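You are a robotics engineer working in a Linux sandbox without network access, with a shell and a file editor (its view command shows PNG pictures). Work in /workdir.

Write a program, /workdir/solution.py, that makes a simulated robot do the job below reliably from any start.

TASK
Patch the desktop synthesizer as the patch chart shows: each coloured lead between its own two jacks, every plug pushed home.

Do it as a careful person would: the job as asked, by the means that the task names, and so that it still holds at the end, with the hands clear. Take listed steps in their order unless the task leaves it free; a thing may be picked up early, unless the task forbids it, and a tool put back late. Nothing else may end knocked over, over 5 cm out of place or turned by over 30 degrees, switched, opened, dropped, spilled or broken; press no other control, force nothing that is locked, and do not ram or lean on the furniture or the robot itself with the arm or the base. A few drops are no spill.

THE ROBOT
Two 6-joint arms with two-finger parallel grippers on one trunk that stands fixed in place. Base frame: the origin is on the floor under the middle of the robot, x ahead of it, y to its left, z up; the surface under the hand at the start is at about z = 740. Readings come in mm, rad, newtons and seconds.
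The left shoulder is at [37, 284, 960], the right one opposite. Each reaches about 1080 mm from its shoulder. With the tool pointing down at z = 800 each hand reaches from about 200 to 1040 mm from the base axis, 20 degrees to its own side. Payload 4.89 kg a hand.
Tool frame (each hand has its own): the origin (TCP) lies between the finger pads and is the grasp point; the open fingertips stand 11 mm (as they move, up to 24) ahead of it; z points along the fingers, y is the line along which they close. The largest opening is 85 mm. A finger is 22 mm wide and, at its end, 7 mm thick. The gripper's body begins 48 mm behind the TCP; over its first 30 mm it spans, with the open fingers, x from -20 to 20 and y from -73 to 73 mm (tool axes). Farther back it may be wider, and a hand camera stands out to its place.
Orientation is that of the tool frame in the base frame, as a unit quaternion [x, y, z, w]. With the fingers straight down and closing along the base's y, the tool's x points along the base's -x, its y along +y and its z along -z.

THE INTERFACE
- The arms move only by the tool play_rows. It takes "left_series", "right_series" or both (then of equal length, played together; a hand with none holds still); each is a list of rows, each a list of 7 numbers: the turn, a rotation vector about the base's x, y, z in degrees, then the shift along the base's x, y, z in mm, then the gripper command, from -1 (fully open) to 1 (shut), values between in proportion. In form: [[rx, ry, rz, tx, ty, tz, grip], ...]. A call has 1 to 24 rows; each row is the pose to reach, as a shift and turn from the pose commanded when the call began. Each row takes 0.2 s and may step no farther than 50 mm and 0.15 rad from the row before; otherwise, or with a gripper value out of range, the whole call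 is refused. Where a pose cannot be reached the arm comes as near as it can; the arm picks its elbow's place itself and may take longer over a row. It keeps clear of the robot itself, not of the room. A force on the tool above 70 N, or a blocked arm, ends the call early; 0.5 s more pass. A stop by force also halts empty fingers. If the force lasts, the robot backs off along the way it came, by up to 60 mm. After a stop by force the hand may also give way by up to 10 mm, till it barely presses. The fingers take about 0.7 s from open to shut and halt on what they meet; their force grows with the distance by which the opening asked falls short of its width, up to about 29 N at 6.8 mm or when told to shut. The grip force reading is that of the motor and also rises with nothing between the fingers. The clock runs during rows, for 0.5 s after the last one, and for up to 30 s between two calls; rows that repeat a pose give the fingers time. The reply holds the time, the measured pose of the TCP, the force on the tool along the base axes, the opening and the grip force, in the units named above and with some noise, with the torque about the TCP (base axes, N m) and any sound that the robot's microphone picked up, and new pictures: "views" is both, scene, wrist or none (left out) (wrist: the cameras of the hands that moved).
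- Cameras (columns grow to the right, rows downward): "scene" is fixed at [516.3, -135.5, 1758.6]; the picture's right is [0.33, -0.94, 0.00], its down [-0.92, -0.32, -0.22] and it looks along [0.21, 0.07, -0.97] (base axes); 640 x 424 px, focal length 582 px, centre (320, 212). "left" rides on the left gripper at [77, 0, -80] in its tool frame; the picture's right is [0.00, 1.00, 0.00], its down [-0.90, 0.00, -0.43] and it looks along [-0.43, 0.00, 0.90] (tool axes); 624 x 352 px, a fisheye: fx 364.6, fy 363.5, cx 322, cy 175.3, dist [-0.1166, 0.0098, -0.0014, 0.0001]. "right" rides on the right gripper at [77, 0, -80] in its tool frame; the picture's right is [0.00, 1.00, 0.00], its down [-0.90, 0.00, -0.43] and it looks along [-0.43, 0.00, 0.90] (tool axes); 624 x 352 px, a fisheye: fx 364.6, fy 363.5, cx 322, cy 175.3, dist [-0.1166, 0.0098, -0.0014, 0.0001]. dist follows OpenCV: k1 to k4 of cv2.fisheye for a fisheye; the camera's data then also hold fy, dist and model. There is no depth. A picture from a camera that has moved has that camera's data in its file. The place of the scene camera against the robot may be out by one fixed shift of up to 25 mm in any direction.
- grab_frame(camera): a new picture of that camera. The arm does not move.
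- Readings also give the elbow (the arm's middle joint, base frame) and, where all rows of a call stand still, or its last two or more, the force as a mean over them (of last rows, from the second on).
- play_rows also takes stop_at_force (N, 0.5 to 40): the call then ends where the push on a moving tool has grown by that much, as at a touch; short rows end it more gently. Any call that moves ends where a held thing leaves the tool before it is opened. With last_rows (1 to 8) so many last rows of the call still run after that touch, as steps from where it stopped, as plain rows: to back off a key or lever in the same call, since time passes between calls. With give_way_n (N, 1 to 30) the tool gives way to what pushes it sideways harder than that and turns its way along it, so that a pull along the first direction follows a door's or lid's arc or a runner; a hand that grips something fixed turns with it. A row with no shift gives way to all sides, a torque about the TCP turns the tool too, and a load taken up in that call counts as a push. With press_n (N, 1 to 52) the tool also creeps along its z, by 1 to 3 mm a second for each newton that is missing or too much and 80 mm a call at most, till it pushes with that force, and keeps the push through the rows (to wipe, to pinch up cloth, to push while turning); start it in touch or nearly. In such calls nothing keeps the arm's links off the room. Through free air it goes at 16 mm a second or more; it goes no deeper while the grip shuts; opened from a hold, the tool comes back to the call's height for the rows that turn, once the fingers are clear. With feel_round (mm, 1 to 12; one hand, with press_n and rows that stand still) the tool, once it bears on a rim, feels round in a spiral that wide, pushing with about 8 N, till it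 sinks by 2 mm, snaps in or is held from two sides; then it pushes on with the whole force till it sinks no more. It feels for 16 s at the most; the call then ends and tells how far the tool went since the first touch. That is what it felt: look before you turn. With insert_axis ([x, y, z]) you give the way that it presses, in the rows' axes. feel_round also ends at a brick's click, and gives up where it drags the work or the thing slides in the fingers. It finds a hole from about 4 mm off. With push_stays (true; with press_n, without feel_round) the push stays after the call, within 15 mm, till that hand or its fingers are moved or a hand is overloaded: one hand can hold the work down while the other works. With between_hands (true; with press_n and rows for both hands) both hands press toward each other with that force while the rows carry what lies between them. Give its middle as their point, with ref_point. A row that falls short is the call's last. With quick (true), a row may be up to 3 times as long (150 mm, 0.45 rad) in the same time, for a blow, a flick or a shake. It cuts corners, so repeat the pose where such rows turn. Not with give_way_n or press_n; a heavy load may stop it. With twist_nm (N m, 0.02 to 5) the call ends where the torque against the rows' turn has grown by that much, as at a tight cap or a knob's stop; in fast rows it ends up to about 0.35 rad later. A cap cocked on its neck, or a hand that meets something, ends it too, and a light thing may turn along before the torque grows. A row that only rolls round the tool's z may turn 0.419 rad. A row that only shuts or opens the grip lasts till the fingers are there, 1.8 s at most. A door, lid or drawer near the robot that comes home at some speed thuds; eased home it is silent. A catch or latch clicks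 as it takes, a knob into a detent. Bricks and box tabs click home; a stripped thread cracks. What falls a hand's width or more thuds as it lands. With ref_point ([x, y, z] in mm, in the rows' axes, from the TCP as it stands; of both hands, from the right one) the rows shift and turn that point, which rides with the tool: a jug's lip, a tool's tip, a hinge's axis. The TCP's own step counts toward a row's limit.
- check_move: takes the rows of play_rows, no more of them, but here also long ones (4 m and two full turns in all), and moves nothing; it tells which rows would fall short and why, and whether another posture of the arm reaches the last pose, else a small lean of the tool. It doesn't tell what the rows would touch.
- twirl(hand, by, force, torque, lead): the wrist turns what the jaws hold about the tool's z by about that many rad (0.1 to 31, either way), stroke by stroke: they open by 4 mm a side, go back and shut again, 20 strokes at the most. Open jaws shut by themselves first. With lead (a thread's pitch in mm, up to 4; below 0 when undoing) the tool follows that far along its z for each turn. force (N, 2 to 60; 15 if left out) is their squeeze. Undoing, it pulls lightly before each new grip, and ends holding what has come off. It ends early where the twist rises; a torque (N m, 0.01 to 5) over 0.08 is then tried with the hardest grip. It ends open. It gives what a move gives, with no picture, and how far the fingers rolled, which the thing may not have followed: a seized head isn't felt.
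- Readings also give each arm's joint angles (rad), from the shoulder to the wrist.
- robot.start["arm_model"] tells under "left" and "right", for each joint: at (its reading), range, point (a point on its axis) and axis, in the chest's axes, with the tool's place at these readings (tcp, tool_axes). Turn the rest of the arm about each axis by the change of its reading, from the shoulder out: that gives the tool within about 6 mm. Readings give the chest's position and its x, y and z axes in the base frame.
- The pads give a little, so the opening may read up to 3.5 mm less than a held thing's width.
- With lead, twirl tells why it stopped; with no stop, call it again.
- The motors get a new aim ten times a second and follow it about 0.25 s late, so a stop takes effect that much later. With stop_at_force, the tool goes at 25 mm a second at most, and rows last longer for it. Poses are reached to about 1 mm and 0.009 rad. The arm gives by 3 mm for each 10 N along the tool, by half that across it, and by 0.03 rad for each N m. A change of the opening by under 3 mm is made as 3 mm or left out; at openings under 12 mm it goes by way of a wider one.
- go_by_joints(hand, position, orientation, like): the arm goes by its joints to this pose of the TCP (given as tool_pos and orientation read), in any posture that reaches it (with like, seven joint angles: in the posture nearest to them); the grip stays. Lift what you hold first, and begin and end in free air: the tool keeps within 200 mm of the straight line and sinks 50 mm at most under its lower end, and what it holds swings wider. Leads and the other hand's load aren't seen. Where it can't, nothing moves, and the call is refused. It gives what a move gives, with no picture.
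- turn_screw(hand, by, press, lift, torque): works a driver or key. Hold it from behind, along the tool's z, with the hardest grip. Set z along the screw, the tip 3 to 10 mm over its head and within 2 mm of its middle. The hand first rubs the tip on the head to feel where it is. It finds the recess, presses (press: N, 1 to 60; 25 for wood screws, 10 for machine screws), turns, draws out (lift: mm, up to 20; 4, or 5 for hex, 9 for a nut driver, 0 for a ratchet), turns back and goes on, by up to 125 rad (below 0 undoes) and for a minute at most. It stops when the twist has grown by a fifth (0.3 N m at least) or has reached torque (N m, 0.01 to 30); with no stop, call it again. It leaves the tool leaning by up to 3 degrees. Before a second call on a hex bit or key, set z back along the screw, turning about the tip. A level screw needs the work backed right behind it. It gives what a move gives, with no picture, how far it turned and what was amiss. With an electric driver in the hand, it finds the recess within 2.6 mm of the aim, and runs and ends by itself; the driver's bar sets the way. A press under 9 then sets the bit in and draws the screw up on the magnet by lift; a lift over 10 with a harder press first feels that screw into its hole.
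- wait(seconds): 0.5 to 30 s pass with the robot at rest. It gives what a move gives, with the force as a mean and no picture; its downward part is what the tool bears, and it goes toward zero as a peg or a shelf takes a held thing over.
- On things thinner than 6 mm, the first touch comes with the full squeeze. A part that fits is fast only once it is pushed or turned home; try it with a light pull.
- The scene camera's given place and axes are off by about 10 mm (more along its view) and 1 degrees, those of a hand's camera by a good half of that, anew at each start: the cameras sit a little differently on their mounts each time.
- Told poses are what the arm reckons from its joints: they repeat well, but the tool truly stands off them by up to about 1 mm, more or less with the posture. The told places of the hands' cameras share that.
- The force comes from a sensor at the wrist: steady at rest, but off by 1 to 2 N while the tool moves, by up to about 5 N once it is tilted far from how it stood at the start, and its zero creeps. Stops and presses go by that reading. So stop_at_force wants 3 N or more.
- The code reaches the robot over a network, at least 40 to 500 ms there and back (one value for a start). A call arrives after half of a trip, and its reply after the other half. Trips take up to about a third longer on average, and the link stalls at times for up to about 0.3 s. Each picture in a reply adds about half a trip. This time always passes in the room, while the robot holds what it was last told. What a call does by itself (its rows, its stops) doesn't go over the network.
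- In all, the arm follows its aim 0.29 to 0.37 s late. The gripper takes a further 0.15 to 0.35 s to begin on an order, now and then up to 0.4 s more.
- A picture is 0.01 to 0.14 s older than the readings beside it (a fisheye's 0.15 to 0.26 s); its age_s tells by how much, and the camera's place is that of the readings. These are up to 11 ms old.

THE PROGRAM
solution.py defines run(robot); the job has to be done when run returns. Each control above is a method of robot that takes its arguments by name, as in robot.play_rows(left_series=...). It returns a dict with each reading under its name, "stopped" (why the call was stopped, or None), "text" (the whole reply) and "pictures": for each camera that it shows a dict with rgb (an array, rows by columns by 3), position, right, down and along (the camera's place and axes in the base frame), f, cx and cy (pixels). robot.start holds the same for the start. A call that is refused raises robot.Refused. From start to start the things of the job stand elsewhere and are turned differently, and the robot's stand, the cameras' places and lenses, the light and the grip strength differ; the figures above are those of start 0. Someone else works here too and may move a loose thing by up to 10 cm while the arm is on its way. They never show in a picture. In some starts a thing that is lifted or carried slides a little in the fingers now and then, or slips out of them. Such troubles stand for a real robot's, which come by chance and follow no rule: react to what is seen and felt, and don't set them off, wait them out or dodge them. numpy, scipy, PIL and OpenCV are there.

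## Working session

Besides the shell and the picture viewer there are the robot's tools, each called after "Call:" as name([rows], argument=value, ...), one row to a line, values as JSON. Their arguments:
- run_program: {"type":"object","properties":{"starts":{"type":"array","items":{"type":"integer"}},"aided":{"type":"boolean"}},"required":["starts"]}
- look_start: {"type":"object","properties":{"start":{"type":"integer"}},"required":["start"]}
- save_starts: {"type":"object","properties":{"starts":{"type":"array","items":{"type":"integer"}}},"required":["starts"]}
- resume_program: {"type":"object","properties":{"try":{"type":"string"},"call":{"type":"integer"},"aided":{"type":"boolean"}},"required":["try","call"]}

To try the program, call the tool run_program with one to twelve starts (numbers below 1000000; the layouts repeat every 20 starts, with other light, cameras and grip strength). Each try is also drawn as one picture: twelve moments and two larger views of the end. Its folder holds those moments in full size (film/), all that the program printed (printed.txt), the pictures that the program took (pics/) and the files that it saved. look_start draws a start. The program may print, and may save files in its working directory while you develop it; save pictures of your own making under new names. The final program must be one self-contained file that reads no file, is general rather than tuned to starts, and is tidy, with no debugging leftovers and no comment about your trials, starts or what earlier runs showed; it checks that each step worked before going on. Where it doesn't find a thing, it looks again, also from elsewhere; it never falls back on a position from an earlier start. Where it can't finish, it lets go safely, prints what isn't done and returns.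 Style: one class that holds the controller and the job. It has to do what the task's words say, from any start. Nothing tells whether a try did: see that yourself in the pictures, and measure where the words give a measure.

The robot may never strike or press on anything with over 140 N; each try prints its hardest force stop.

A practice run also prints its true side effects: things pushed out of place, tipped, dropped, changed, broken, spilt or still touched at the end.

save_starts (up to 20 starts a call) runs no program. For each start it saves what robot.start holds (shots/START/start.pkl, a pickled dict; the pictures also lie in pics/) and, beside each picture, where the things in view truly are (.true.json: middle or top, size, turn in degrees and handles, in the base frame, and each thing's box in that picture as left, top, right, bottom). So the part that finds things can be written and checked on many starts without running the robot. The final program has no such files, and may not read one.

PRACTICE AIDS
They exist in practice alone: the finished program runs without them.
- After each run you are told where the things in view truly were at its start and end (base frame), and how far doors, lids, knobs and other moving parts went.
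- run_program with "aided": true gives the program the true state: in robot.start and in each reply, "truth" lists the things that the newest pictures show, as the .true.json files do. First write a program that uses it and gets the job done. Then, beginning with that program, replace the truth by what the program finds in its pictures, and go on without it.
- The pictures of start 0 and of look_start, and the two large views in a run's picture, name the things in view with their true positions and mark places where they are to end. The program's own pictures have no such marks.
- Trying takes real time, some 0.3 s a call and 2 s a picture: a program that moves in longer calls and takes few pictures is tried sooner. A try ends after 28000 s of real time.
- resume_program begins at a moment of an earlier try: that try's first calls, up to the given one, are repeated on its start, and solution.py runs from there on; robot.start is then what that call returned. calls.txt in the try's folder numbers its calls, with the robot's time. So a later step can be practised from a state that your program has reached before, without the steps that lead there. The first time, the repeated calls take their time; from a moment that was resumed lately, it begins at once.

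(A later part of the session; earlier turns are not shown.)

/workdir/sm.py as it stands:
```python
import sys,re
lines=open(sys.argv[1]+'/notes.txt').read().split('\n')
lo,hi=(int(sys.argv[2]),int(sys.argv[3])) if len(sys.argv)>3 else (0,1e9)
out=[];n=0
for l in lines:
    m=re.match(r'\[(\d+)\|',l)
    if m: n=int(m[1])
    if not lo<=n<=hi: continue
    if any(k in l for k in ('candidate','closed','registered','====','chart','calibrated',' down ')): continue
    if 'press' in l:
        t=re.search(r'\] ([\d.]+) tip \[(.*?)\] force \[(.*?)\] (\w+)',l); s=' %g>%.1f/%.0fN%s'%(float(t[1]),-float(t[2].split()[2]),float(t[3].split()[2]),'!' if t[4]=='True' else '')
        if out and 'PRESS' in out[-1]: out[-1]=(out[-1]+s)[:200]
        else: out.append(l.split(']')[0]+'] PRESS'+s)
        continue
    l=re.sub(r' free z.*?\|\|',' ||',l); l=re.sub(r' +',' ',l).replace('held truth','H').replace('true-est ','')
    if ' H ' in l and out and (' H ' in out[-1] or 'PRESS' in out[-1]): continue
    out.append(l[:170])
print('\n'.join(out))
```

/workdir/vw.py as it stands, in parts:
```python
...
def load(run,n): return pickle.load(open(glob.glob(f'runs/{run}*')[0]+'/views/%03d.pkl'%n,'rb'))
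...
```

View /workdir/tmp/a.png

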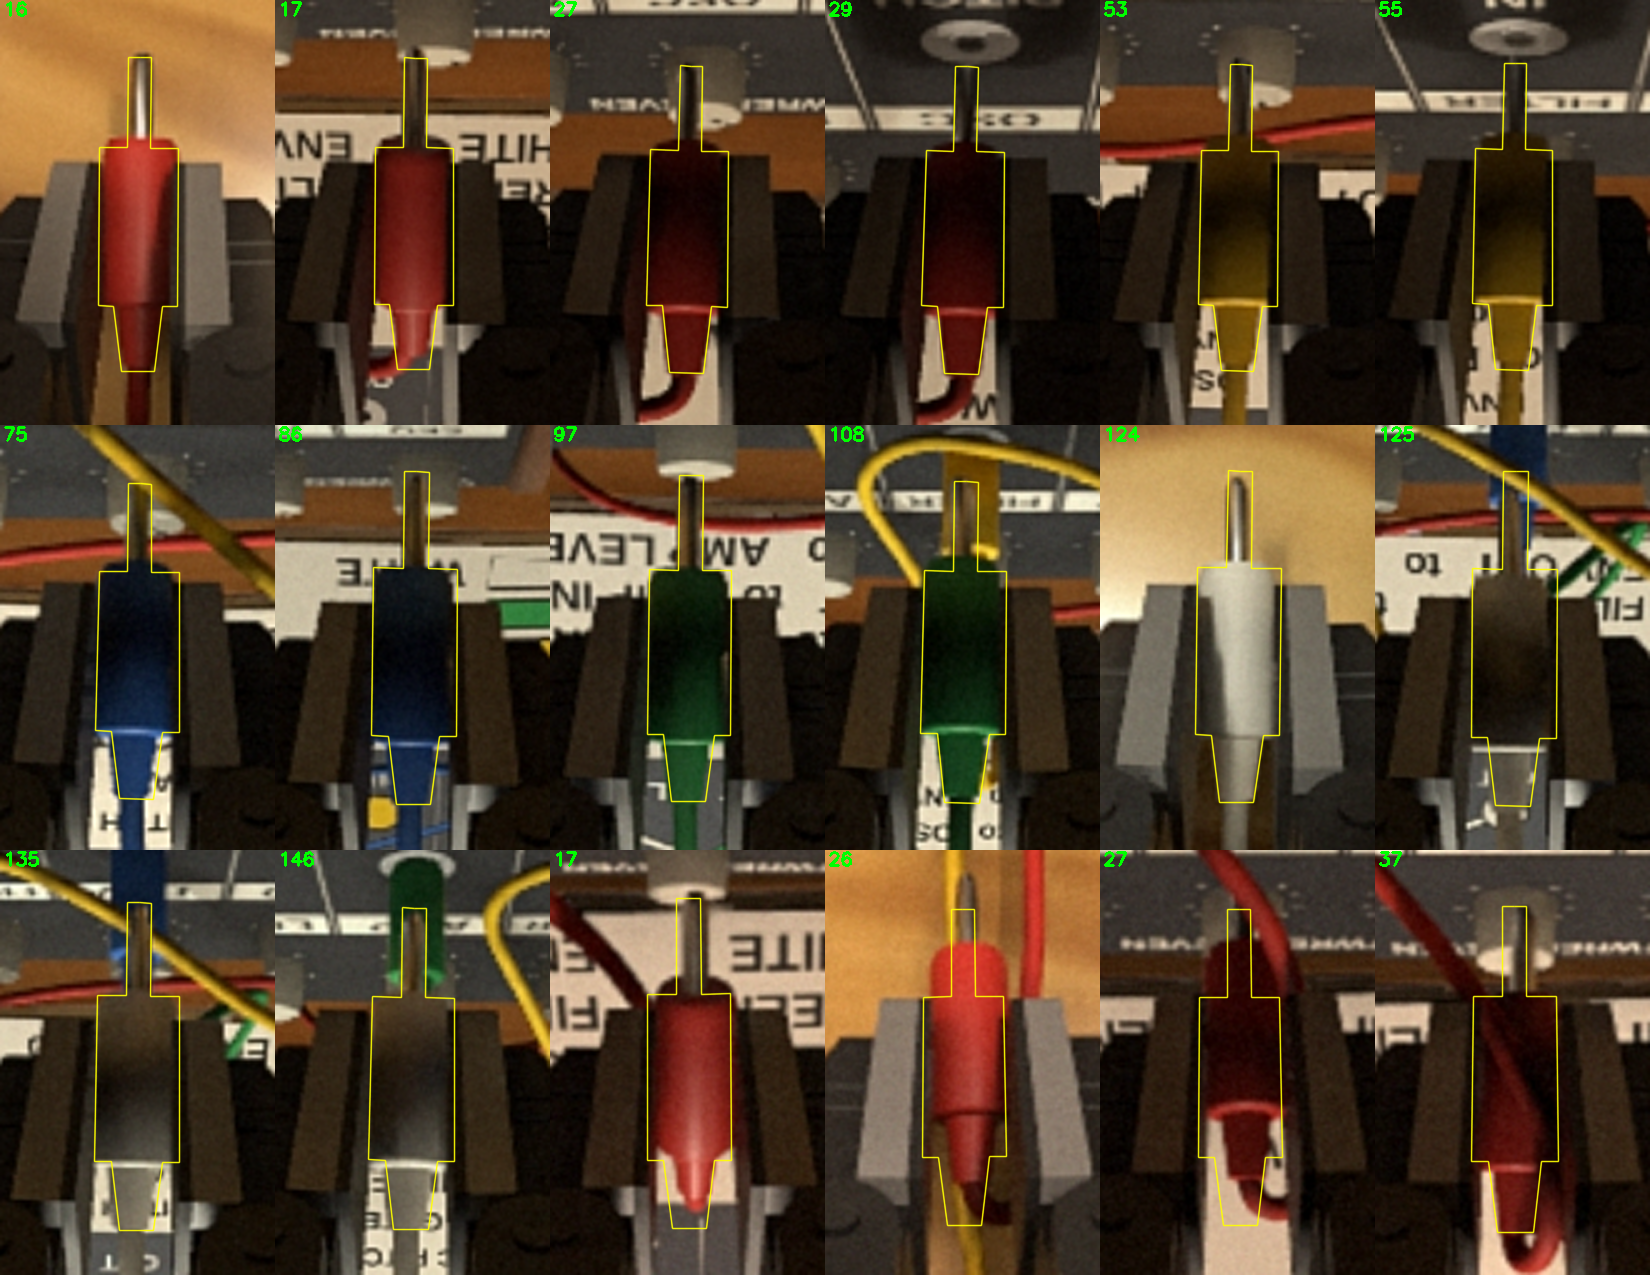

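```bash
cd /workdir; ls runs/010_start0 runs/009_start0; python3 - <<'E'
import pickle,glob,numpy as np
from scipy.spatial.transform import Rotation
np.set_printoptions(precision=3,suppress=True,linewidth=200)
for f in glob.glob('runs/010_start0/*.pkl')[:1]:
    log=pickle.load(open(f,'rb'))
    print(log[3][1]['text'][:900])
    for tag,r in log[:30]:
        if 'right_ft_torque' in r: print(tag,np.array(r['right_tool_pos']),r['right_contact_force'],r.get('right_mean force'),r['right_ft_torque'])
E
head -5 runs/011_start0/calls.txt | cut -c1-300
```

```text
runs/009_start0:
calls.txt
film
film.png
pics
printed.txt
solution.py

runs/010_start0:
calls.txt
film
film.png
log.pkl
pics
printed.txt
solution.py
clock: 38.3
left_tool_pos: [700.3, 154.5, 918.1]
left_orientation: [-0.51, 0.516, -0.486, -0.487]
left_contact_force: [-0.3, 2.1, -2.3]
left_ft_torque: [-0.26, 0.0, 0.16]
left_opening: 85.1
left_grip_force: 0.1
left_joint angles: [-0.173, 0.756, 0.0, 1.482, 0.955, 0.187, 0.279]
left_elbow: [348.0, 463.0, 1268.9]
right_tool_pos: [697.1, -74.4, 828.8]
right_orientation: [-0.027, 0.924, 0.013, 0.382]
right_contact_force: [-3.5, -1.7, -1.0]
right_ft_torque: [0.39, -0.62, 0.25]
right_opening: 11.5
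right_grip_force: 29.2
right_joint angles: [0.387, 0.75, 0.0, 1.868, 3.375, 1.798, 0.237]
right_elbow: [326.0, -304.1, 1271.0]
right joints allow a turn about the tool's z of: [2.793, -3.142]
chest position: [-0.1, -0.1, 960.0]
chest axes: [[1.0, 0.0, 0.0001], [0.0, 1.0, 0.0], [-0.0001, 0.0, 1.0]]
 [695.6 -74.7 831.7] [-4.1, -3.8, 4.5] None [0.27, -0.74, 0.18]
 [696.7 -74.3 828.6] [-3.0, -2.9, -1.1] None [0.26, -0.77, 0.17]
 [696.6 -74.4 828.9] [-2.9, -3.0, -1.2] None [0.28, -0.66, 0.15]
 [697.1 -74.4 828.8] [-3.5, -1.7, -1.0] None [0.39, -0.62, 0.25]
 [697.4 -74.6 828.9] [-4.3, -2.5, -1.2] None [0.28, -0.59, 0.16]
 [697.8 -74.5 828.5] [-4.2, -3.2, -0.6] None [0.26, -0.63, 0.16]
 [698.7 -74.7 830.6] [-3.9, -3.5, 1.7] None [0.26, -0.64, 0.17]
 [698.2 -74.4 828.7] [-4.2, -2.5, -1.4] None [0.33, -0.7, 0.19]
 [699.  -74.3 829. ] [-6.0, -3.1, 0.5] None [0.34, -0.63, 0.19]
 [699.9 -74.8 830.5] [-4.5, -2.6, 1.9] None [0.26, -0.7, 0.15]
 [699.9 -74.3 828.7] [-4.2, -3.1, -0.9] None [0.28, -0.62, 0.19]
 [700.4 -74.5 828.6] [-4.2, -1.5, -0.5] None [0.28, -0.58, 0.15]
 [698.9 -78.5 831.4] [-3.8, -3.1, 2.9] None [0.22, -0.69, 0.14]
 [698.3 -76.4 831.3] [-4.0, -3.5, 3.0] None [0.25, -0.68, 0.16]
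 [698.8 -76.3 831.3] [-2.9, -2.6, 2.9] None [0.22, -0.65, 0.13]
 [699.2 -74.8 830.4] [-2.2, -2.3, 1.7] None [0.29, -0.72, 0.18]
 [698.9 -74.8 830.4] [-2.4, -2.1, 1.2] None [0.24, -0.83, 0.12]
 [699.3 -74.2 828.4] [-2.0, -2.7, 0.0] None [0.27, -0.64, 0.15]
 [698.7 -74.3 828.7] [-3.2, -3.6, -1.1] None [0.36, -0.71, 0.24]
 [699.  -73.8 829.2] [-1.7, -4.1, -1.2] None [0.21, -0.8, 0.11]
 [698.5 -73.9 829.2] [-2.5, -4.9, -0.4] None [0.14, -0.72, 0.11]
 [698.6 -74.3 829. ] [-2.7, -1.8, -1.2] None [0.31, -0.65, 0.18]
 [699.5 -75.1 833.9] [-3.1, -2.9, -3.0] None [0.29, -0.6, 0.12]
 [701.1 -74.3 830.5] [-1.5, -1.1, 0.2] None [0.31, -0.68, 0.13]
 [701.2 -74.4 830.3] [-2.9, -0.5, -0.5] None [0.31, -0.68, 0.14]
 [702.1 -74.6 831.4] [-4.3, -1.8, 2.2] None [0.28, -0.62, 0.11]
 [701.6 -74.3 828.5] [-3.2, -2.7, 3.1] None [0.24, -0.68, 0.1]
 [701.6 -74.2 834.2] [-2.7, -2.7, -2.8] None [0.26, -0.55, 0.11]
 [700.3 -74.4 834.5] [-3.5, -2.6, -2.9] None [0.26, -0.63, 0.12]
 [699.2 -75.3 833.4] [-3.1, -2.7, -2.9] None [0.25, -0.62, 0.14]
1 2.4 s play_rows
2 5.8 s play_rows
3 9.7 s play_rows
4 12.9 s play_rows
5 16.3 s play_rows
```

```bash
cd /workdir; python3 sm.py runs/011_start7 | grep -v -e 'last look' -e ' insert' | cut -c1-150; echo; python3 sm.py runs/011_start2 | grep -v -e 'last look' -e ' insert' | cut -c1-150 | tail -50
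```

```text
[16|52|v14] examined red mid [ 728. -354.3 745.9] head 169 el 0.0 sc 0.86 [0.84 0.84] || red along -1.0 side -0.2 z -0.1 tilt 90
[16|52|v14] grasp right slant 45 depth 5 roll 0 cost -7.1
[21|64|v16] H red [-1.24 -0.7 -0.4 ] tilt 90 yaw 80.00 est tilt 90.0 open 11.60
[22|68|v17] H red [ 0.48 -0.52 -0.41] tilt 1 yaw 85.00 est tilt 0.3 open 11.60
[24|72|v19] PRESS 3.5>1.7/2N 8>5.9/4N 21>12.6/15N!
[34|97|v25] examined red mid [ 844.3 -300.4 745.9] head 251 el 0.0 sc 0.88 [0.87 0.85] || red along -0.5 side -0.6 z -0.1 tilt 90
[34|97|v25] TROUBLE the red plug can't be grasped
[40|117|v30] examined red mid [ 844.3 -300.6 745.9] head 251 el 0.0 sc 0.89 [0.88 0.87] || red along -0.4 side -0.5 z -0.1 tilt 90
[40|117|v30] TROUBLE the red plug can't be grasped
[46|136|v35] examined red mid [ 844.3 -300.4 745.9] head 251 el 0.0 sc 0.91 [0.9 0.89] || red along -0.5 side -0.6 z -0.1 tilt 90
[46|136|v35] TROUBLE the red plug can't be grasped
[52|156|v40] examined red mid [ 844.4 -300.4 745.9] head 251 el 0.0 sc 0.89 [0.88 0.87] || red along -0.6 side -0.4 z -0.1 tilt 90
[52|156|v40] TROUBLE the red plug can't be grasped
[58|175|v45] examined yellow mid [ 638. -356.1 745.9] head 156 el 0.0 sc 0.76 [0.87 0.63] || yel along -1.2 side -0.3 z -0.1 tilt 90
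[58|175|v45] grasp right slant 50 depth 5 roll 0 cost -7.8
[63|186|v47] H yel [-1.27 0.15 -0.7 ] tilt 90 yaw 67.00 est tilt 90.0 open 11.60
[64|190|v48] H yel [ 0.66 -0.55 -1.57] tilt 0 yaw 83.00 est tilt 0.1 open 11.60
[66|194|v50] PRESS 3.5>2.3/4N 8>6.0/5N 8>6.0/5N 8>6.1/5N 21>12.5/16N!
[78|223|v56] examined yellow mid [ 649.8 -361.4 745.9] head 224 el 0.0 sc 0.85 [0.83 0.85] || yel along -0.4 side 0.1 z -0.1 tilt 90
[78|223|v56] grasp right slant 45 depth 5 roll 0 cost -7.5
[83|235|v58] H yel [ 0.26 -0.44 0.3 ] tilt 89 yaw 135.00 est tilt 90.0 open 11.60
[84|240|v59] H yel [ 0.12 -0.73 0.48] tilt 1 yaw 127.00 est tilt 0.3 open 11.60
[86|244|v61] PRESS 3.5>2.4/4N 8>6.6/4N 21>13.2/14N!
[97|273|v67] examined blue mid [684.5 227.8 745.9] head 160 el 0.0 sc 0.77 [0.76 0.76] || blu along -2.0 side 0.9 z -0.1 tilt 90
[97|273|v67] grasp left slant 45 depth 5 roll 0 cost -7.5
[102|284|v69] H blu [-1.11 0.84 0.3 ] tilt 90 yaw 70.00 est tilt 90.0 open 11.60
[103|289|v70] H blu [ 1.28 0.42 -1.24] tilt 0 yaw 86.00 est tilt 0.1 open 11.60
[105|293|v72] PRESS 3.5>2.8/2N 8>4.5/6N 8>7.1/5N 8>7.1/4N 21>13.7/12N!
[117|323|v78] examined blue mid [691.5 141.8 745.9] head 146 el 0.0 sc 0.76 [0.74 0.76] || blu along -1.8 side 1.2 z -0.1 tilt 90
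[117|323|v78] put aside 20 40 140
[117|323|v78] grasp left slant 10 depth 5 roll 0 cost -8.6
[122|334|v80] H blu [-1.41 0.88 0.4 ] tilt 90 yaw -124.00 est tilt 90.0 open 11.60
[128|348|v82] examined blue mid [715.6 173.1 745.9] head 129 el 0.0 sc 0.80 [0.77 0.8 ] || blu along -1.2 side 0.6 z -0.1 tilt 90
[128|348|v82] grasp left slant 39 depth 5 roll 0 cost -6.7
[133|358|v84] H blu [-0.16 1.28 -0.29] tilt 90 yaw -141.00 est tilt 90.0 open 11.60
[134|363|v85] H blu [0.95 1.01 0.04] tilt 1 yaw -88.00 est tilt 0.2 open 11.10
[136|367|v87] PRESS 3.5>2.8/2N 8>7.2/4N 21>13.9/13N!
[146|393|v93] examined green mid [609.8 85.8 745.9] head 147 el 0.0 sc 0.90 [0.87 0.9 ] || gre along -1.6 side 0.3 z -0.1 tilt 90
[146|393|v93] grasp left slant 39 depth 5 roll 0 cost -3.6
[151|404|v95] H gre [-0.49 1.08 0. ] tilt 90 yaw 58.00 est tilt 90.0 open 11.60
[152|408|v95] PLAY the left hand was held up (stopped in row 15 (left hand): the held thing left the tool; the commanded pose is now the measured one)
[152|408|v95] TROUBLE the left hand was held up (stopped in row 15 (left hand): the held thing left the tool; the commanded pose is now the measured o
[157|426|v100] examined green mid [679.2 133.8 745.9] head 128 el 0.0 sc 0.87 [0.85 0.86] || gre along -1.2 side 1.0 z -0.1 tilt 90
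[157|426|v100] put aside 0 40 160
[157|426|v100] grasp left slant 10 depth 5 roll 0 cost -8.6
[162|436|v102] H gre [-0.38 1.57 -0.3 ] tilt 90 yaw -142.00 est tilt 90.0 open 11.60
[168|451|v104] examined green mid [678.9 172.9 745.9] head 155 el 0.0 sc 0.87 [0.85 0.86] || gre along -1.5 side 0.7 z -0.1 tilt 90
[168|451|v104] grasp left slant 39 depth 5 roll 0 cost -7.1
[173|462|v106] H gre [-0.76 1.38 -0.3 ] tilt 90 yaw -114.00 est tilt 90.0 open 11.60
[174|466|v106] PLAY the left hand was held up (stopped in row 16 (left hand): the held thing left the tool; the commanded pose is now the measured one
[174|466|v106] TROUBLE the left hand was held up (stopped in row 16 (left hand): the held thing left the tool; the commanded pose is now the measured 
[179|484|v111] examined green mid [769.4 96.3 747.9] head 71 el 4.2 sc 0.86 [0.83 0.85] || gre along -1.6 side -0.7 z 1.0 tilt 95
[179|484|v111] TROUBLE the green plug can't be grasped
[185|508|v116] examined green mid [768.5 94.7 747.4] head 72 el 6.9 sc 0.84 [0.83 0.82] || gre along -3.5 side -0.2 z 0.6 tilt 95
[185|508|v116] TROUBLE the green plug can't be grasped
[191|532|v121] examined green mid [769. 95.9 747. ] head 71 el 4.9 sc 0.85 [0.84 0.84] || gre along -2.2 side -0.4 z 0.2 tilt 95
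[191|532|v121] TROUBLE the green plug can't be grasped
[197|555|v126] examined white mid [654.9 305.5 745.9] head 174 el 0.0 sc 0.68 [0.53 0.81] || whi along -1.0 side 1.1 z -0.1 tilt 90
[197|555|v126] grasp left slant 39 depth 5 roll 0 cost -7.1
[198|560|v127] TROUBLE the white plug has moved
[204|580|v132] examined white mid [650.5 265.7 745.9] head 173 el 0.0 sc 0.65 [0.5 0.78] || whi along -1.7 side 0.9 z -0.1 tilt 90
[204|580|v132] grasp left slant 50 depth 5 roll 0 cost -7.8
[209|593|v134] H whi [-0.09 0.81 0.57] tilt 90 yaw 84.00 est tilt 89.9 open 11.60
[210|598|v135] H whi [ 1.03 1.07 -0.11] tilt 1 yaw 82.00 est tilt 0.0 open 11.60
[212|602|v137] PRESS 3.5>2.8/1N 8>4.5/5N 8>4.5/5N 8>4.6/4N 21>14.0/12N!
[224|632|v143] examined white mid [706.8 176.9 749.8] head 120 el -11.7 sc 0.80 [0.73 0.85] || whi along -1.4 side 0.8 z 1.4 tilt 77
[224|632|v143] grasp left slant 50 depth 8 roll 0 cost -9.1
[229|643|v145] H whi [ 0.01 0.85 -1.92] tilt 77 yaw 27.00 est tilt 78.3 open 11.60
[230|649|v146] H whi [ 3.12 0.33 -0.12] tilt 1 yaw 68.00 est tilt 0.1 open 11.60
[232|653|v148] PRESS 3.5>0.3/4N 3.5>0.5/4N 3.5>1.2/4N 8>4.7/5N 8>4.9/5N 8>4.9/5N 21>14.3/10N!


[62|187|v48] H yel [ 0.45 0.61 -0.29] tilt 1 yaw 105.00 est tilt 0.2 open 11.50
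[64|191|v50] PRESS 3.5>1.7/3N 8>6.2/4N 21>12.6/16N!
[74|218|v56] examined yellow mid [ 555.5 -147.5 745.9] head 216 el 0.0 sc 0.79 [0.71 0.85] || yel along -0.1 side -0.3 z -0.1 tilt 90
[74|218|v56] put aside 0 -60 200
[74|218|v56] grasp right slant 0 depth 5 roll 0 cost -5.6
[79|230|v58] H yel [-0.09 0.16 -0. ] tilt 90 yaw 125.00 est tilt 90.0 open 11.50
[85|244|v60] examined yellow mid [ 560. -201.5 745.9] head 224 el 0.0 sc 0.82 [0.78 0.85] || yel along -0.5 side 0.3 z -0.1 tilt 90
[85|244|v60] grasp right slant 39 depth 5 roll 0 cost -5.1
[90|258|v62] H yel [ 0.82 0.42 -0.5 ] tilt 90 yaw 135.00 est tilt 90.0 open 11.20
[91|262|v63] H yel [0.94 0.17 0.55] tilt 1 yaw 37.00 est tilt 0.2 open 11.20
[93|266|v65] PRESS 3.5>2.6/2N 8>4.5/6N 8>6.9/3N 21>13.6/15N!
[105|298|v71] examined blue mid [531.3 336.3 745.9] head 143 el 0.0 sc 0.86 [0.82 0.87] || blu along -2.0 side 1.6 z -0.1 tilt 90
[105|298|v71] grasp left slant 50 depth 5 roll 0 cost -7.8
[110|310|v73] H blu [-1.7 1.15 0.5 ] tilt 90 yaw 54.00 est tilt 90.0 open 11.50
[111|315|v74] H blu [ 1.72 0.08 -0.13] tilt 1 yaw 100.00 est tilt 0.2 open 11.50
[113|319|v76] PRESS 3.5>2.7/5N 8>6.8/3N 21>13.8/15N!
[123|347|v82] examined blue mid [584.3 298. 748.8] head 113 el -14.9 sc 0.84 [0.8 0.87] || blu along -1.9 side 1.2 z 0.3 tilt 74
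[123|347|v82] grasp left slant 45 depth 8 roll 0 cost -8.7
[128|359|v84] H blu [ 0.33 1.65 -0.86] tilt 75 yaw 24.00 est tilt 75.3 open 11.50
[129|364|v85] H blu [ 2.03 0.52 -0.71] tilt 2 yaw 107.00 est tilt 0.4 open 11.50
[131|368|v87] PRESS 3.5>0.6/9N 3.5>-0.8/9N 3.5>2.5/2N 8>6.9/4N 21>13.2/19N!
[142|387|v88] TROUBLE the left hand has no free way
[148|407|v93] examined green mid [631.4 355.4 745.9] head 190 el 0.0 sc 0.89 [0.85 0.9 ] || gre along -0.1 side 2.0 z -0.1 tilt 90
[148|407|v93] grasp left slant 50 depth 5 roll 0 cost -7.8
[153|419|v95] H gre [-0.28 0.58 0.1 ] tilt 90 yaw 100.00 est tilt 90.0 open 11.50
[155|427|v96] H gre [1.14 0.52 0.44] tilt 0 yaw 100.00 est tilt 0.3 open 11.50
[157|431|v98] PRESS 3.5>1.0/5N 3.5>0.4/7N 3.5>1.4/5N 8>4.9/7N 8>5.2/6N 8>6.9/3N 21>14.3/14N!
[175|472|v104] examined green mid [664.2 240.5 763.5] head 125 el -56.5 sc 0.88 [0.84 0.89] || gre along -2.1 side 0.7 z 1.8 tilt 34
[175|472|v104] grasp left slant 50 depth 8 roll 24 cost -5.9
[180|484|v106] H gre [-0.58 1.58 -1.56] tilt 34 yaw -103.00 est tilt 33.0 open 11.50
[181|489|v107] H gre [ 1. 0.63 -1.53] tilt 1 yaw -10.00 est tilt 0.2 open 11.50
[183|493|v109] PRESS 3.5>-0.7/9N 3.5>-1.7/9N 3.5>-1.3/11N 3.5>2.2/4N 8>6.0/4N 21>12.3/18N!
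[202|537|v115] examined white mid [557. 454. 748.] head 178 el 4.9 sc 0.74 [0.76 0.71] || whi along 1.2 side 1.0 z 2.2 tilt 90
[202|537|v115] grasp left slant 39 depth 6.5 roll 0 cost -7.4
[203|542|v116] TROUBLE the white plug has moved
[209|564|v121] examined white mid [556.7 413.9 748.6] head 178 el 4.7 sc 0.76 [0.7 0.79] || whi along 0.5 side 1.0 z 2.7 tilt 90
[209|564|v121] grasp left slant 45 depth 8 roll 0 cost -8.0
[210|568|v122] TROUBLE the white plug has moved
[216|590|v127] examined white mid [556.9 413.5 748.2] head 179 el 4.2 sc 0.80 [0.77 0.8 ] || whi along 0.3 side 1.4 z 2.3 tilt 90
[216|590|v127] grasp left slant 50 depth 6.5 roll 0 cost -8.0
[221|602|v129] H whi [ 0.68 0.5 -2.52] tilt 90 yaw 90.00 est tilt 86.3 open 11.50
[222|608|v130] H whi [3.18 0.75 1.04] tilt 3 yaw 101.00 est tilt 0.1 open 11.50
[224|612|v132] PRESS 3.5>1.4/6N 8>1.4/15N 8>1.5/15N 8>1.3/15N 3.5>1.6/6N 8>1.8/15N 8>1.8/15N 8>1.9/14N 3.5>1.4/5N 8>1.4/15N 8>1.4/15N 8>1.5/15N 3.5>1.
[291|720|v132] TROUBLE the white plug didn't go into its jack
[301|751|v137] examined white mid [673.3 326.8 742.1] head 343 el -31.4 sc 0.74 [0. 0.75] || whi along 75.2 side -11.9 z -5.0 tilt 86
[301|751|v137] grasp left slant 45 depth 5 roll 0 cost -7.1
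[302|759|v138] TROUBLE the white plug has moved
[311|795|v146] examined white mid [578.2 110.5 852.1] head 180 el 40.0 sc 0.65 [0.69 0.51] || yel along 19.2 side 14.9 z 53.3 tilt 0
[311|795|v146] TROUBLE there is no free place for the white plug
```

```bash
cd /workdir && cat p0_head.py
```

```text
"""Patch the desktop synthesizer as its chart shows. Lengths are in mm, forces in N, angles in degrees."""
from itertools import product
from types import SimpleNamespace

import cv2
import numpy as np
from scipy.optimize import least_squares, minimize
from scipy.spatial.transform import Rotation

HANDS = ("left", "right")
SIDE = {"left": 1.0, "right": -1.0}
UP = np.array([0.0, 0.0, 1.0])
TOOL_DOWN = np.diag([-1.0, 1.0, -1.0])
CAMERA_AT = np.array([77.0, 0.0, -80.0])
CAMERA_AXES = Rotation.from_euler("YZ", [-25.5, 90], degrees=True).as_matrix()
WIDE, NARROW, SHUT = 85.0, 24.0, 0.0
FINGER_TIP, FINGER_HALF = 24.3, 11.0

TABLE = 740.0
SYNTH_HALF = np.array([90.0, 162.0, 25.0])
JACKS = list(product(range(7), range(2)))
JACK_AT = np.array([[-12.0 - 48.0 * row, 42.0 * (3 - column), 0.0] for column, row in JACKS])
CHART_LEAN = 30.0
CHART_DOTS = np.array([[0.0, 55.4 * (3 - column), 203.5 - 63.5 * row] for column, row in JACKS])
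DESK_HALF = 490.0

COLOURS = ("red", "blue", "yellow", "green", "white")
PIN, BODY, BOOT, PLUG_RADIUS = 14.0, 24.0, 10.0, 5.9


# Geometry

def unit(v):
    v = np.asarray(v, float)
    return v / np.maximum(length(v)[..., None], 1e-9)


def length(v):
    return np.linalg.norm(v, axis=-1)


def turn(axes, *degrees):
    angles = np.stack(np.broadcast_arrays(*degrees), -1)
    matrices = Rotation.from_euler(axes, angles.reshape(-1, len(axes)), degrees=True).as_matrix()
    return matrices.reshape(angles.shape[:-1] + (3, 3))


def from_rotvec(v):
    return Rotation.from_rotvec(v).as_matrix()


def rotvec(matrix):
    return Rotation.from_matrix(matrix).as_rotvec()


def ramp(value, zero, one):
    return np.clip((value - zero) / (one - zero), 0, 1)


def circle(count):
    around = np.arange(count) * 2 * np.pi / count
    return np.stack([np.cos(around), np.sin(around), 0 * around], 1)


def sphere(count):
    z = np.linspace(-1, 1, count)
    around = np.arange(count) * np.pi * (3 - np.sqrt(5))
    return np.stack([np.sqrt(1 - z * z) * np.cos(around), np.sqrt(1 - z * z) * np.sin(around), z], 1)


def plane_points(origin, axes, half_x, half_y, step):
    """A raster of points on the plane through origin that the first two axes span."""
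    a, b = np.meshgrid(np.arange(-half_x, half_x + step / 2, step),
                       np.arange(-half_y, half_y + step / 2, step), indexing="ij")
    return origin + a[..., None] * axes[:, 0] + b[..., None] * axes[:, 1]


def box(origin, axes, low, high):
    low, high = np.array(low, float), np.array(high, float)
    return origin + axes @ (low + high) / 2, axes, (high - low) / 2


def box_distance(boxes, points):
    """Signed distance from each point to the nearest box."""
    nearest = np.full(points.shape[:-1], np.inf)
    for centre, axes, half in boxes:
        beyond = abs((points - centre) @ axes) - half
        nearest = np.minimum(nearest, length(np.maximum(beyond, 0)) + np.minimum(beyond.max(-1), 0))
    return nearest


# The hand and the arm

def hand_shape(opening):
    """Spheres (x, y, z, radius in the tool frame) that cover the finger pads, and the rest of the hand."""
    half = opening / 2
    tip = FINGER_TIP - 13.3 * ramp(opening, 11, WIDE) ** 2
    pads = [(x, side * (half + y), tip - z, 0) for x in (-FINGER_HALF, FINGER_HALF) for side in (-1, 1)
            for y, z in ((0, 0), (7, 0), (0, 9), (7, 6), (13, 9))]
    rest = [(x, side * (half + y), tip - z, 3) for x in (-10, 10) for side in (-1, 1)
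            for y in (2, 12) for z in (20, 29, 38)]
    rest += [(x, side * y, z, 9) for x in (-11, 11) for side in (-1, 1) for z in np.arange(-24, -100, -10.0)
             for y in np.linspace(half + 6, np.interp(z, [-70, -24], [58 + half / 5, half + 21]), 4)]
    rest += [(0, 0, z, 41) for z in (-95, -120, -145, -170)] + [(0, 0, z, 54) for z in (-205, -242)]
    rest += [(83, 0, -98, 21), (60, 0, -110, 14)]
    rest += [(-46, y, z, 12) for y in (-11, 11) for z in (-94, -113)]
    return np.array(pads, float), np.array(rest, float)


def arm_posture(shoulder, side, tcp, axes):
    """For tool poses: the arm's azimuth and three wrist angles, its stretch, and points along the wrist."""
    wrist = tcp - 242 * axes[..., 2]
    out = wrist - shoulder
    azimuth = np.degrees(np.arctan2(out[:, 1], out[:, 0]) + side * np.arcsin(np.minimum(133.3 / length(out[:, :2]), 1)))
    plane = turn("z", azimuth)
    angles = Rotation.from_matrix(plane.transpose(0, 2, 1) @ axes @ TOOL_DOWN).as_euler("YXZ", degrees=True)
    bend = wrist - 99.7 * turn("ZY", azimuth, angles[:, 0])[..., 0]
    forearm = bend + side * 133.3 * plane[..., 1]
    links = np.stack([(wrist + bend) / 2, bend, (bend + forearm) / 2, forearm,
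                      forearm + 90 * unit(shoulder - forearm)], 1)
    return np.column_stack([azimuth, angles]), length(forearm - shoulder), links


def gaze(eye, target, yaw):
    """Tool pose that puts the hand camera at eye, looking at target, the hand facing yaw."""
    along = unit(target - eye)
    right = turn("z", yaw)[:, 1]
    right = unit(right - along * (right @ along))
    axes = np.array([right, np.cross(along, right), along]).T @ CAMERA_AXES.T
    return eye - axes @ CAMERA_AT, axes


def hold_on_plug(slant, depth, back=2.0):
    """A plug's shoulder and pin direction in the tool frame, for fingers that slant toward its pin.

    The pads' leading corner reaches depth past the plug's axis; the other stays back behind its shoulder.
    """
    pin, across = turn("y", -slant)[:, [0, 2]].T
    along = np.array([FINGER_HALF, 0, FINGER_TIP]) @ pin + back
    beside = np.array([-FINGER_HALF, 0, FINGER_TIP]) @ across - depth
    return SimpleNamespace(shoulder=along * pin + beside * across, pin=pin)


def tool_pose(hold, shoulder, pin, side):
    """The tool pose that brings a held plug to shoulder and pin, with the fingers closing along side."""
    there, here = (np.array([p, s, np.cross(p, s)]).T for p, s in ((pin, side), (hold.pin, [0, 1, 0])))
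    axes = there @ here.T
    return shoulder - axes @ hold.shoulder, axes


# Cameras

def make_view(picture):
    """A picture with its camera's told pose and lens."""
    u, _, vt = np.linalg.svd(np.array([picture["right"], picture["down"], picture["along"]], float).T)
    return SimpleNamespace(
        rgb=picture["rgb"], pos=np.array(picture["position"], float), axes=u @ vt,
        focal=np.array([picture["f"], picture.get("fy", picture["f"])]),
        centre=np.array([picture["cx"], picture["cy"]]),
        dist=picture["dist"] if picture.get("model") == "fisheye" else None)


def remounted(view, mount):
    """The view with its camera shifted and turned on its mount."""
    return SimpleNamespace(**{**vars(view), "pos": view.pos + view.axes @ mount[:3],
                              "axes": view.axes @ from_rotvec(np.radians(mount[3:]))})


def project(view, points):
    local = (points - view.pos) @ view.axes
    radius = np.maximum(np.hypot(local[..., 0], local[..., 1]), 1e-9)
    angle = np.minimum(np.arctan2(radius, local[..., 2]), 1.4)
    spread = np.tan(angle) if view.dist is None else angle * np.polyval([*view.dist[::-1], 1], angle ** 2)
    return local[..., :2] * (spread / radius)[..., None] * view.focal + view.centre


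def sample(image, pixels, outside=0):
    flat = pixels.astype(np.float32).reshape(-1, 2)
    grid = np.resize(flat, (len(flat) // 1024 + 1, 1024, 2))
    values = cv2.remap(image, grid, None, cv2.INTER_LINEAR, borderValue=(outside,) * 4)
    return values.reshape((-1,) + image.shape[2:])[:len(flat)].reshape(pixels.shape[:-1] + image.shape[2:])


def peaks(response, points, window, least):
    """Local maxima of a raster, placed to a fraction of its step."""
    top = (response >= cv2.dilate(response, np.ones((window, window), np.uint8))) & (response > least)
    top[[0, -1]] = top[:, [0, -1]] = False
    i, j = np.nonzero(top)
    found = points[i, j]
    for di, dj in ((1, 0), (0, 1)):
        before, at, after = response[i - di, j - dj], response[i, j], response[i + di, j + dj]
        shift = (before - after) / (2 * (before + after - 2 * at) - 1e-9)
        found = found + shift[:, None] * (points[di, dj] - points[0, 0])
    return found


def disc(radius):
    return cv2.getStructuringElement(cv2.MORPH_ELLIPSE, (2 * int(radius) + 1,) * 2)


# The synthesizer: its pose is [x, y, z of the panel, yaw]

def jack_points(synth):
    return synth[:3] + JACK_AT @ turn("z", synth[3]).T


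def find_rings(view, points, step, least):
    """The middles of bright jack rings on a raster of points."""
    grey = sample(np.log(view.rgb.mean(2, dtype=np.float32) + 10), project(view, points), 3.5)
    radius = np.hypot(*np.meshgrid(*[np.arange(-int(11 / step), int(11 / step) + 1) * step] * 2))
    ring = (ramp(radius, 8 + step / 2, 8 - step / 2) * ramp(radius, 2.2 - step / 2, 2.2 + step / 2)).astype(np.float32)
    ring -= ring.mean()
    mean = cv2.blur(grey, ring.shape)
    spread = np.sqrt(np.maximum(cv2.blur(grey * grey, ring.shape) - mean * mean, 0.01))
    response = cv2.filter2D(grey, -1, ring) / (spread * ring.std() * ring.size)
    return peaks(response, points, 2 * int(7.5 / step) + 1, least)


def find_synth(view, around, reach):
    """Search a view for the grid of jacks; gives how many jacks support it, and the pose."""
    rings = find_rings(view, plane_points(around, np.eye(3), *reach, 1.5), 1.5, 0.7)
    grey = view.rgb.mean(2, dtype=np.float32)
    best = (0, None)
    gaps = rings[:, None] - rings[None]
    for a, b in zip(*np.nonzero(abs(length(gaps) - 42) < 3)):
        yaw = np.degrees(np.arctan2(-gaps[a, b, 0], gaps[a, b, 1]))
        for offset in JACK_AT if abs(yaw) < 60 else ():
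            synth = np.append(rings[a] - turn("z", yaw) @ offset, yaw)
            for _ in range(2):
                distance = length(jack_points(synth)[:, None] - rings)
                hit = distance.min(1) < 7
                if hit.sum() < 4:
                    break
                model, seen = JACK_AT[hit] @ [1, 1j, 0], rings[distance.argmin(1)[hit]] @ [1, 1j, 0]
                spin = np.angle(np.vdot(model - model.mean(), seen - seen.mean()))
                middle = seen.mean() - model.mean() * np.exp(1j * spin)
                synth = np.array([middle.real, middle.imag, around[2], np.degrees(spin)])
            else:
                # The bright name strip behind the far row, and the dark panel before it, fix row and column.
                strip, panel = (sample(grey, project(view, jack_points(synth)[::2] + turn("z", synth[3]) @ [x, y, 0]))
                                for x, y in ((33, 15), (16, 12)))
                support = hit.sum() + 0.5 * np.sum(strip > 1.5 * panel + 5)
                if support > best[0]:
                    best = (support, synth)
    return best


def jack_sightings(view, synth, within=17, least=0.82):
    """Indices and pixels of the jacks that a view shows near where they are expected."""
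    axes = turn("z", synth[3])
    rings = find_rings(view, plane_points(synth[:3] + axes @ [-36, 0, 0], axes, 54, 156, 0.5), 0.5, least)
    if not len(rings):
        return np.zeros(0, int), np.zeros((0, 2))
    distance = length(jack_points(synth)[:, None] - rings)
    index = np.flatnonzero(distance.min(1) < within)
    return index, project(view, rings[distance.argmin(1)[index]])


def calibrate(views, synth):
    """The camera's true seat on the hand, and the synthesizer's pose, from several views of its jacks."""
    mount = np.zeros(6)
    for _ in range(2):
        seen = [(view, *jack_sightings(remounted(view, mount), synth)) for view in views]

        def misfit(x):
            jacks = jack_points(x[6:])
            errors = [(project(remounted(view, x[:6]), jacks[index]) - pixels).ravel() for view, index, pixels in seen]
            return np.concatenate(errors + [x[:3] / 30, x[3:6] / 3, [x[8] - TABLE - 2 * SYNTH_HALF[2]]])

        fit = least_squares(misfit, np.concatenate([mount, synth]), loss="soft_l1", f_scale=0.3)
        mount, synth = fit.x[:6], fit.x[6:]
    good = sum(len(index) >= 4 for _, index, _ in seen) >= 3 and np.median(abs(fit.fun)) < 0.5
    return mount, synth, good


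def colour_cast(views, synth):
    """What white looks like to a camera, taken from the jack rings."""
    rims = jack_points(synth)[:, None] + 5.2 * circle(12)
    colours = np.concatenate([sample(view.rgb, project(view, rims)).reshape(-1, 3) for view in views])
    colours = colours[(colours.max(1) < 250) & (colours.max(1) > 110)].astype(np.float32)
    return np.median(colours / colours[:, :1], axis=0)


# Colours and the chart: its pose is [x, y of the card's lower edge, yaw]

def shades(view):
    """Per pixel: the balanced red, green and blue, and how warm and how lime the hue is."""
    balanced = cv2.GaussianBlur(view.rgb.astype(np.float32), (0, 0), 0.6) / view.cast
    r, g, b = np.moveaxis(balanced / np.percentile(balanced[..., 0], 85), 2, 0)
    total = r + g + b + 0.1
    return r, g, b, (r - g) / total, (g - b) / total


def likeness(view, colour):
    """Per pixel, how much it has a lead's colour."""
    r, g, b, warm, lime = shades(view)
    if colour == "white":
        like = ramp(abs(warm) + abs(lime), 0.18, 0.06) * ramp(b, 0.36, 0.56)
    elif colour == "red":
        like = ramp(warm - 1.2 * abs(lime), 0.02, 0.2)
    elif colour == "blue":
        like = ramp(-lime - 0.3 * warm, 0.02, 0.16) * ramp(b - r, 0.05, 0.16)
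    elif colour == "green":
        like = ramp(np.minimum(-warm, 1.5 * lime), -0.02, 0.14)
    else:
        like = ramp(lime - 0.7 * abs(warm), 0.11, 0.19)
    return (like * ramp(r + g + b, 0.1, 0.3)).astype(np.float32)


def chart_frame(chart):
    return np.array([chart[0], chart[1], TABLE + 54]), turn("ZY", chart[2], CHART_LEAN)


def read_chart(view, synth):
    """The chart's pose and, for each colour, the two jacks that it marks; None where that isn't plain."""
    bright = np.log(cv2.GaussianBlur(view.rgb.max(2).astype(np.float32), (0, 0), 1) + 10)
    rim = CHART_DOTS[:, None] + circle(6)[:, [2, 0, 1]] * np.array([6.5, 14])[:, None, None, None]

    def contrast(chart, shifts=np.zeros((1, 3))):
        origin, axes = chart_frame(chart)
        levels = sample(bright, project(view, origin + rim @ axes.T + shifts[:, None, None, None]), 4)
        return np.clip(np.mean(levels[:, 0] - levels[:, 1], -1), -0.2, 0.6).mean(-1)

    shifts = plane_points(np.zeros(3), np.eye(3), 120, 160, 5).reshape(-1, 3)
    guesses = [np.array([synth[0] + 180, synth[1], yaw]) for yaw in (-10, -5, 0, 5, 10)]
    scores = np.array([contrast(guess, shifts) for guess in guesses])
    best, shift = np.unravel_index(scores.argmax(), scores.shape)
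    start = guesses[best] + shifts[shift]
    chart = minimize(lambda x: -contrast(x)[0], start, method="Nelder-Mead",
                     options={"initial_simplex": start + np.vstack([np.zeros(3), 3 * np.eye(3)]), "maxfev": 150}).x
    origin, axes = chart_frame(chart)
    dots = CHART_DOTS[:, None] + circle(6)[:, [2, 0, 1]] * np.array([1.5, 6])[:, None, None, None]
    patch = {}
    for colour in COLOURS:
        fill = sample(likeness(view, colour), project(view, origin + dots @ axes.T)).mean(-1).min(0)
        first, second, third = np.argsort(-fill)[:3]
        if fill[second] < 0.5 or fill[third] > 0.7 * fill[second]:
            return None
        patch[colour] = sorted([int(first), int(second)])
    return (chart, patch) if len(set(sum(patch.values(), []))) == 2 * len(COLOURS) else None


# Plugs: a sight is a view and its likeness to one colour, NaN where the view can't tell

def outline_match(sights, shoulders, pins, step):
    """Seen coverage, expected coverage and weights round plug poses: each is poses by sights by samples."""
    s, t = (a.ravel() for a in np.meshgrid(np.arange(-44, 9, step * 1.3), np.arange(-10, 10.1, step)))
    results = []
    for view, like in sights:
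        ray = unit(shoulders - 15 * pins - view.pos)
        cosine = np.sum(ray * pins, -1, keepdims=True)
        sine = np.sqrt(np.maximum(1 - cosine ** 2, 0.04))
        points = shoulders[:, None] + s[:, None] * pins[:, None] + t[:, None] * unit(np.cross(pins, ray))[:, None]
        cap = np.sqrt(np.maximum(PLUG_RADIUS ** 2 - t ** 2, 0)) * abs(cosine)
        body = np.minimum(PLUG_RADIUS - abs(t), (BODY / 2 - abs(s + BODY / 2)) * sine + cap)
        tail = np.minimum(np.interp(s, [-BODY - BOOT - 1, -BODY - BOOT, -BODY], [1.8, 2.4, 3.6]) - abs(t), -s - 12)
        seen = sample(like, project(view, points), np.nan)
        metal = (s > 0) & (abs(t) < 2.5) & (body < 0)
        weight = np.isfinite(seen) * sine * np.interp(s, [-44, -34], [0.2, 1]) * ~metal
        results.append((np.nan_to_num(seen), ramp(np.maximum(body, tail), -0.6 * step, 0.6 * step), weight))
    return np.moveaxis(np.array(results), 0, 2)


def overlap(seen, expected, weight):
    common, either = (np.sum(join(seen, expected) * weight, (-2, -1)) for join in (np.minimum, np.maximum))
    return common / (either + 0.01 * seen.shape[-1])


def fit_outline(sights, pose, steps, prior):
    """Fit the parameters of pose(x), which gives shoulder and pin, to a plug's outlines."""
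    def misfit(x):
        shoulder, pin = pose(x)
        seen, expected, weight = outline_match(sights, shoulder[None], pin[None], 1.0)
        return np.concatenate([((seen - expected) * np.sqrt(weight)).ravel(), prior(x)])

    def slopes(x):
        return np.array([(misfit(x + d) - misfit(x - d)) / (2 * d.max()) for d in np.diag(steps)]).T

    shoulder, pin = pose(least_squares(misfit, np.zeros(len(steps)), slopes, x_scale=steps, max_nfev=20, xtol=1e-3).x)
    match = outline_match(sights, shoulder[None], pin[None], 1.0)
    return SimpleNamespace(shoulder=shoulder, pin=pin, middle=shoulder - BODY / 2 * pin, score=overlap(*match)[0],
                           scores=overlap(*match[:, :, :, None])[0])


def fit_plug(sights, shoulder, pin, floor):
    """Refine a loose plug's pose; it is taken to lie flat on the floor where that fits about as well."""
    middle = shoulder - BODY / 2 * pin

    def free(x):
        direction = unit(pin + x[3:])
        return middle + x[:3] + BODY / 2 * direction, direction

    def flat(x):
        direction = turn("z", x[2]) @ unit(pin * [1, 1, 0])
        return np.array([middle[0] + x[0], middle[1] + x[1], floor + PLUG_RADIUS]) + BODY / 2 * direction, direction

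    plug = fit_outline(sights, free, [0.4] * 3 + [0.02] * 3, lambda x: [*0.02 * x[:3], x[3:] @ pin])
    middle, pin = plug.middle, plug.pin
    if middle[2] < floor + PLUG_RADIUS + 4 and abs(pin[2]) < 0.25:
        lying = fit_outline(sights, flat, [0.4, 0.4, 1], lambda x: 0.02 * x)
        lying.free = plug
        if lying.score > plug.score - 0.025 or middle[2] < floor + PLUG_RADIUS:
            return lying
    return plug


def orient_plug(sights, middle, floor):
    """The plug pose about a point that fits the sights best."""
    pins = np.tile(np.vstack([sphere(200), circle(36)]), (3, 1))
    shoulders = middle + pins * np.repeat([8, 12, 16], len(pins) // 3)[:, None]
    lowest = shoulders[:, 2] + np.minimum(PIN * pins[:, 2], -(BODY + BOOT) * pins[:, 2])
    score = overlap(*outline_match(sights, shoulders, pins, 2.0))
    score -= 0.04 * np.maximum(floor - lowest, 0) + 0.05 * abs(pins[:, 2])
    first = score.argmax()
    second = np.where(pins @ pins[first] < 0, score, -1).argmax()
    return max((fit_plug(sights, shoulders[i], pins[i], floor) for i in (first, second)), key=lambda plug: plug.score)


def thick_spots(sights, around, reach, allowed):
    """Points where the sights agree on something as thick as a plug, the likeliest first."""
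    points = plane_points(np.array([*around[:2], TABLE + PLUG_RADIUS]), np.eye(3), *reach, 1.5)
    offsets = np.vstack([np.zeros(3), 3.5 * sphere(12)])
    rise = np.arange(0, 130, 2.0)
    found = []
    for view, like in sights:
        flat = np.nan_to_num(sample(like, project(view, points), np.nan))
        blobs = cv2.GaussianBlur(flat, (0, 0), 2.8) - 0.7 * cv2.GaussianBlur(flat, (0, 0), 9)
        for blob in peaks(blobs, points, 11, 0.28):
            line = blob + rise[:, None] * (view.pos - blob) / (view.pos - blob)[2]
            fill = np.array([sample(other, project(eye, line[:, None] + offsets), np.nan).mean(1) for eye, other in sights])
            support = (np.where(np.isnan(fill), 0, fill - 0.45).sum(0) + 0.15 * (rise == 0)) * allowed(line)
            if support.max() > 0.3:
                found.append((support.max(), line[support.argmax()]))
    spots = []
    for _, point in sorted(found, key=lambda item: -item[0]):
        if all(length(point - other) > 13 for other in spots):
            spots.append(point)
    return spots
```

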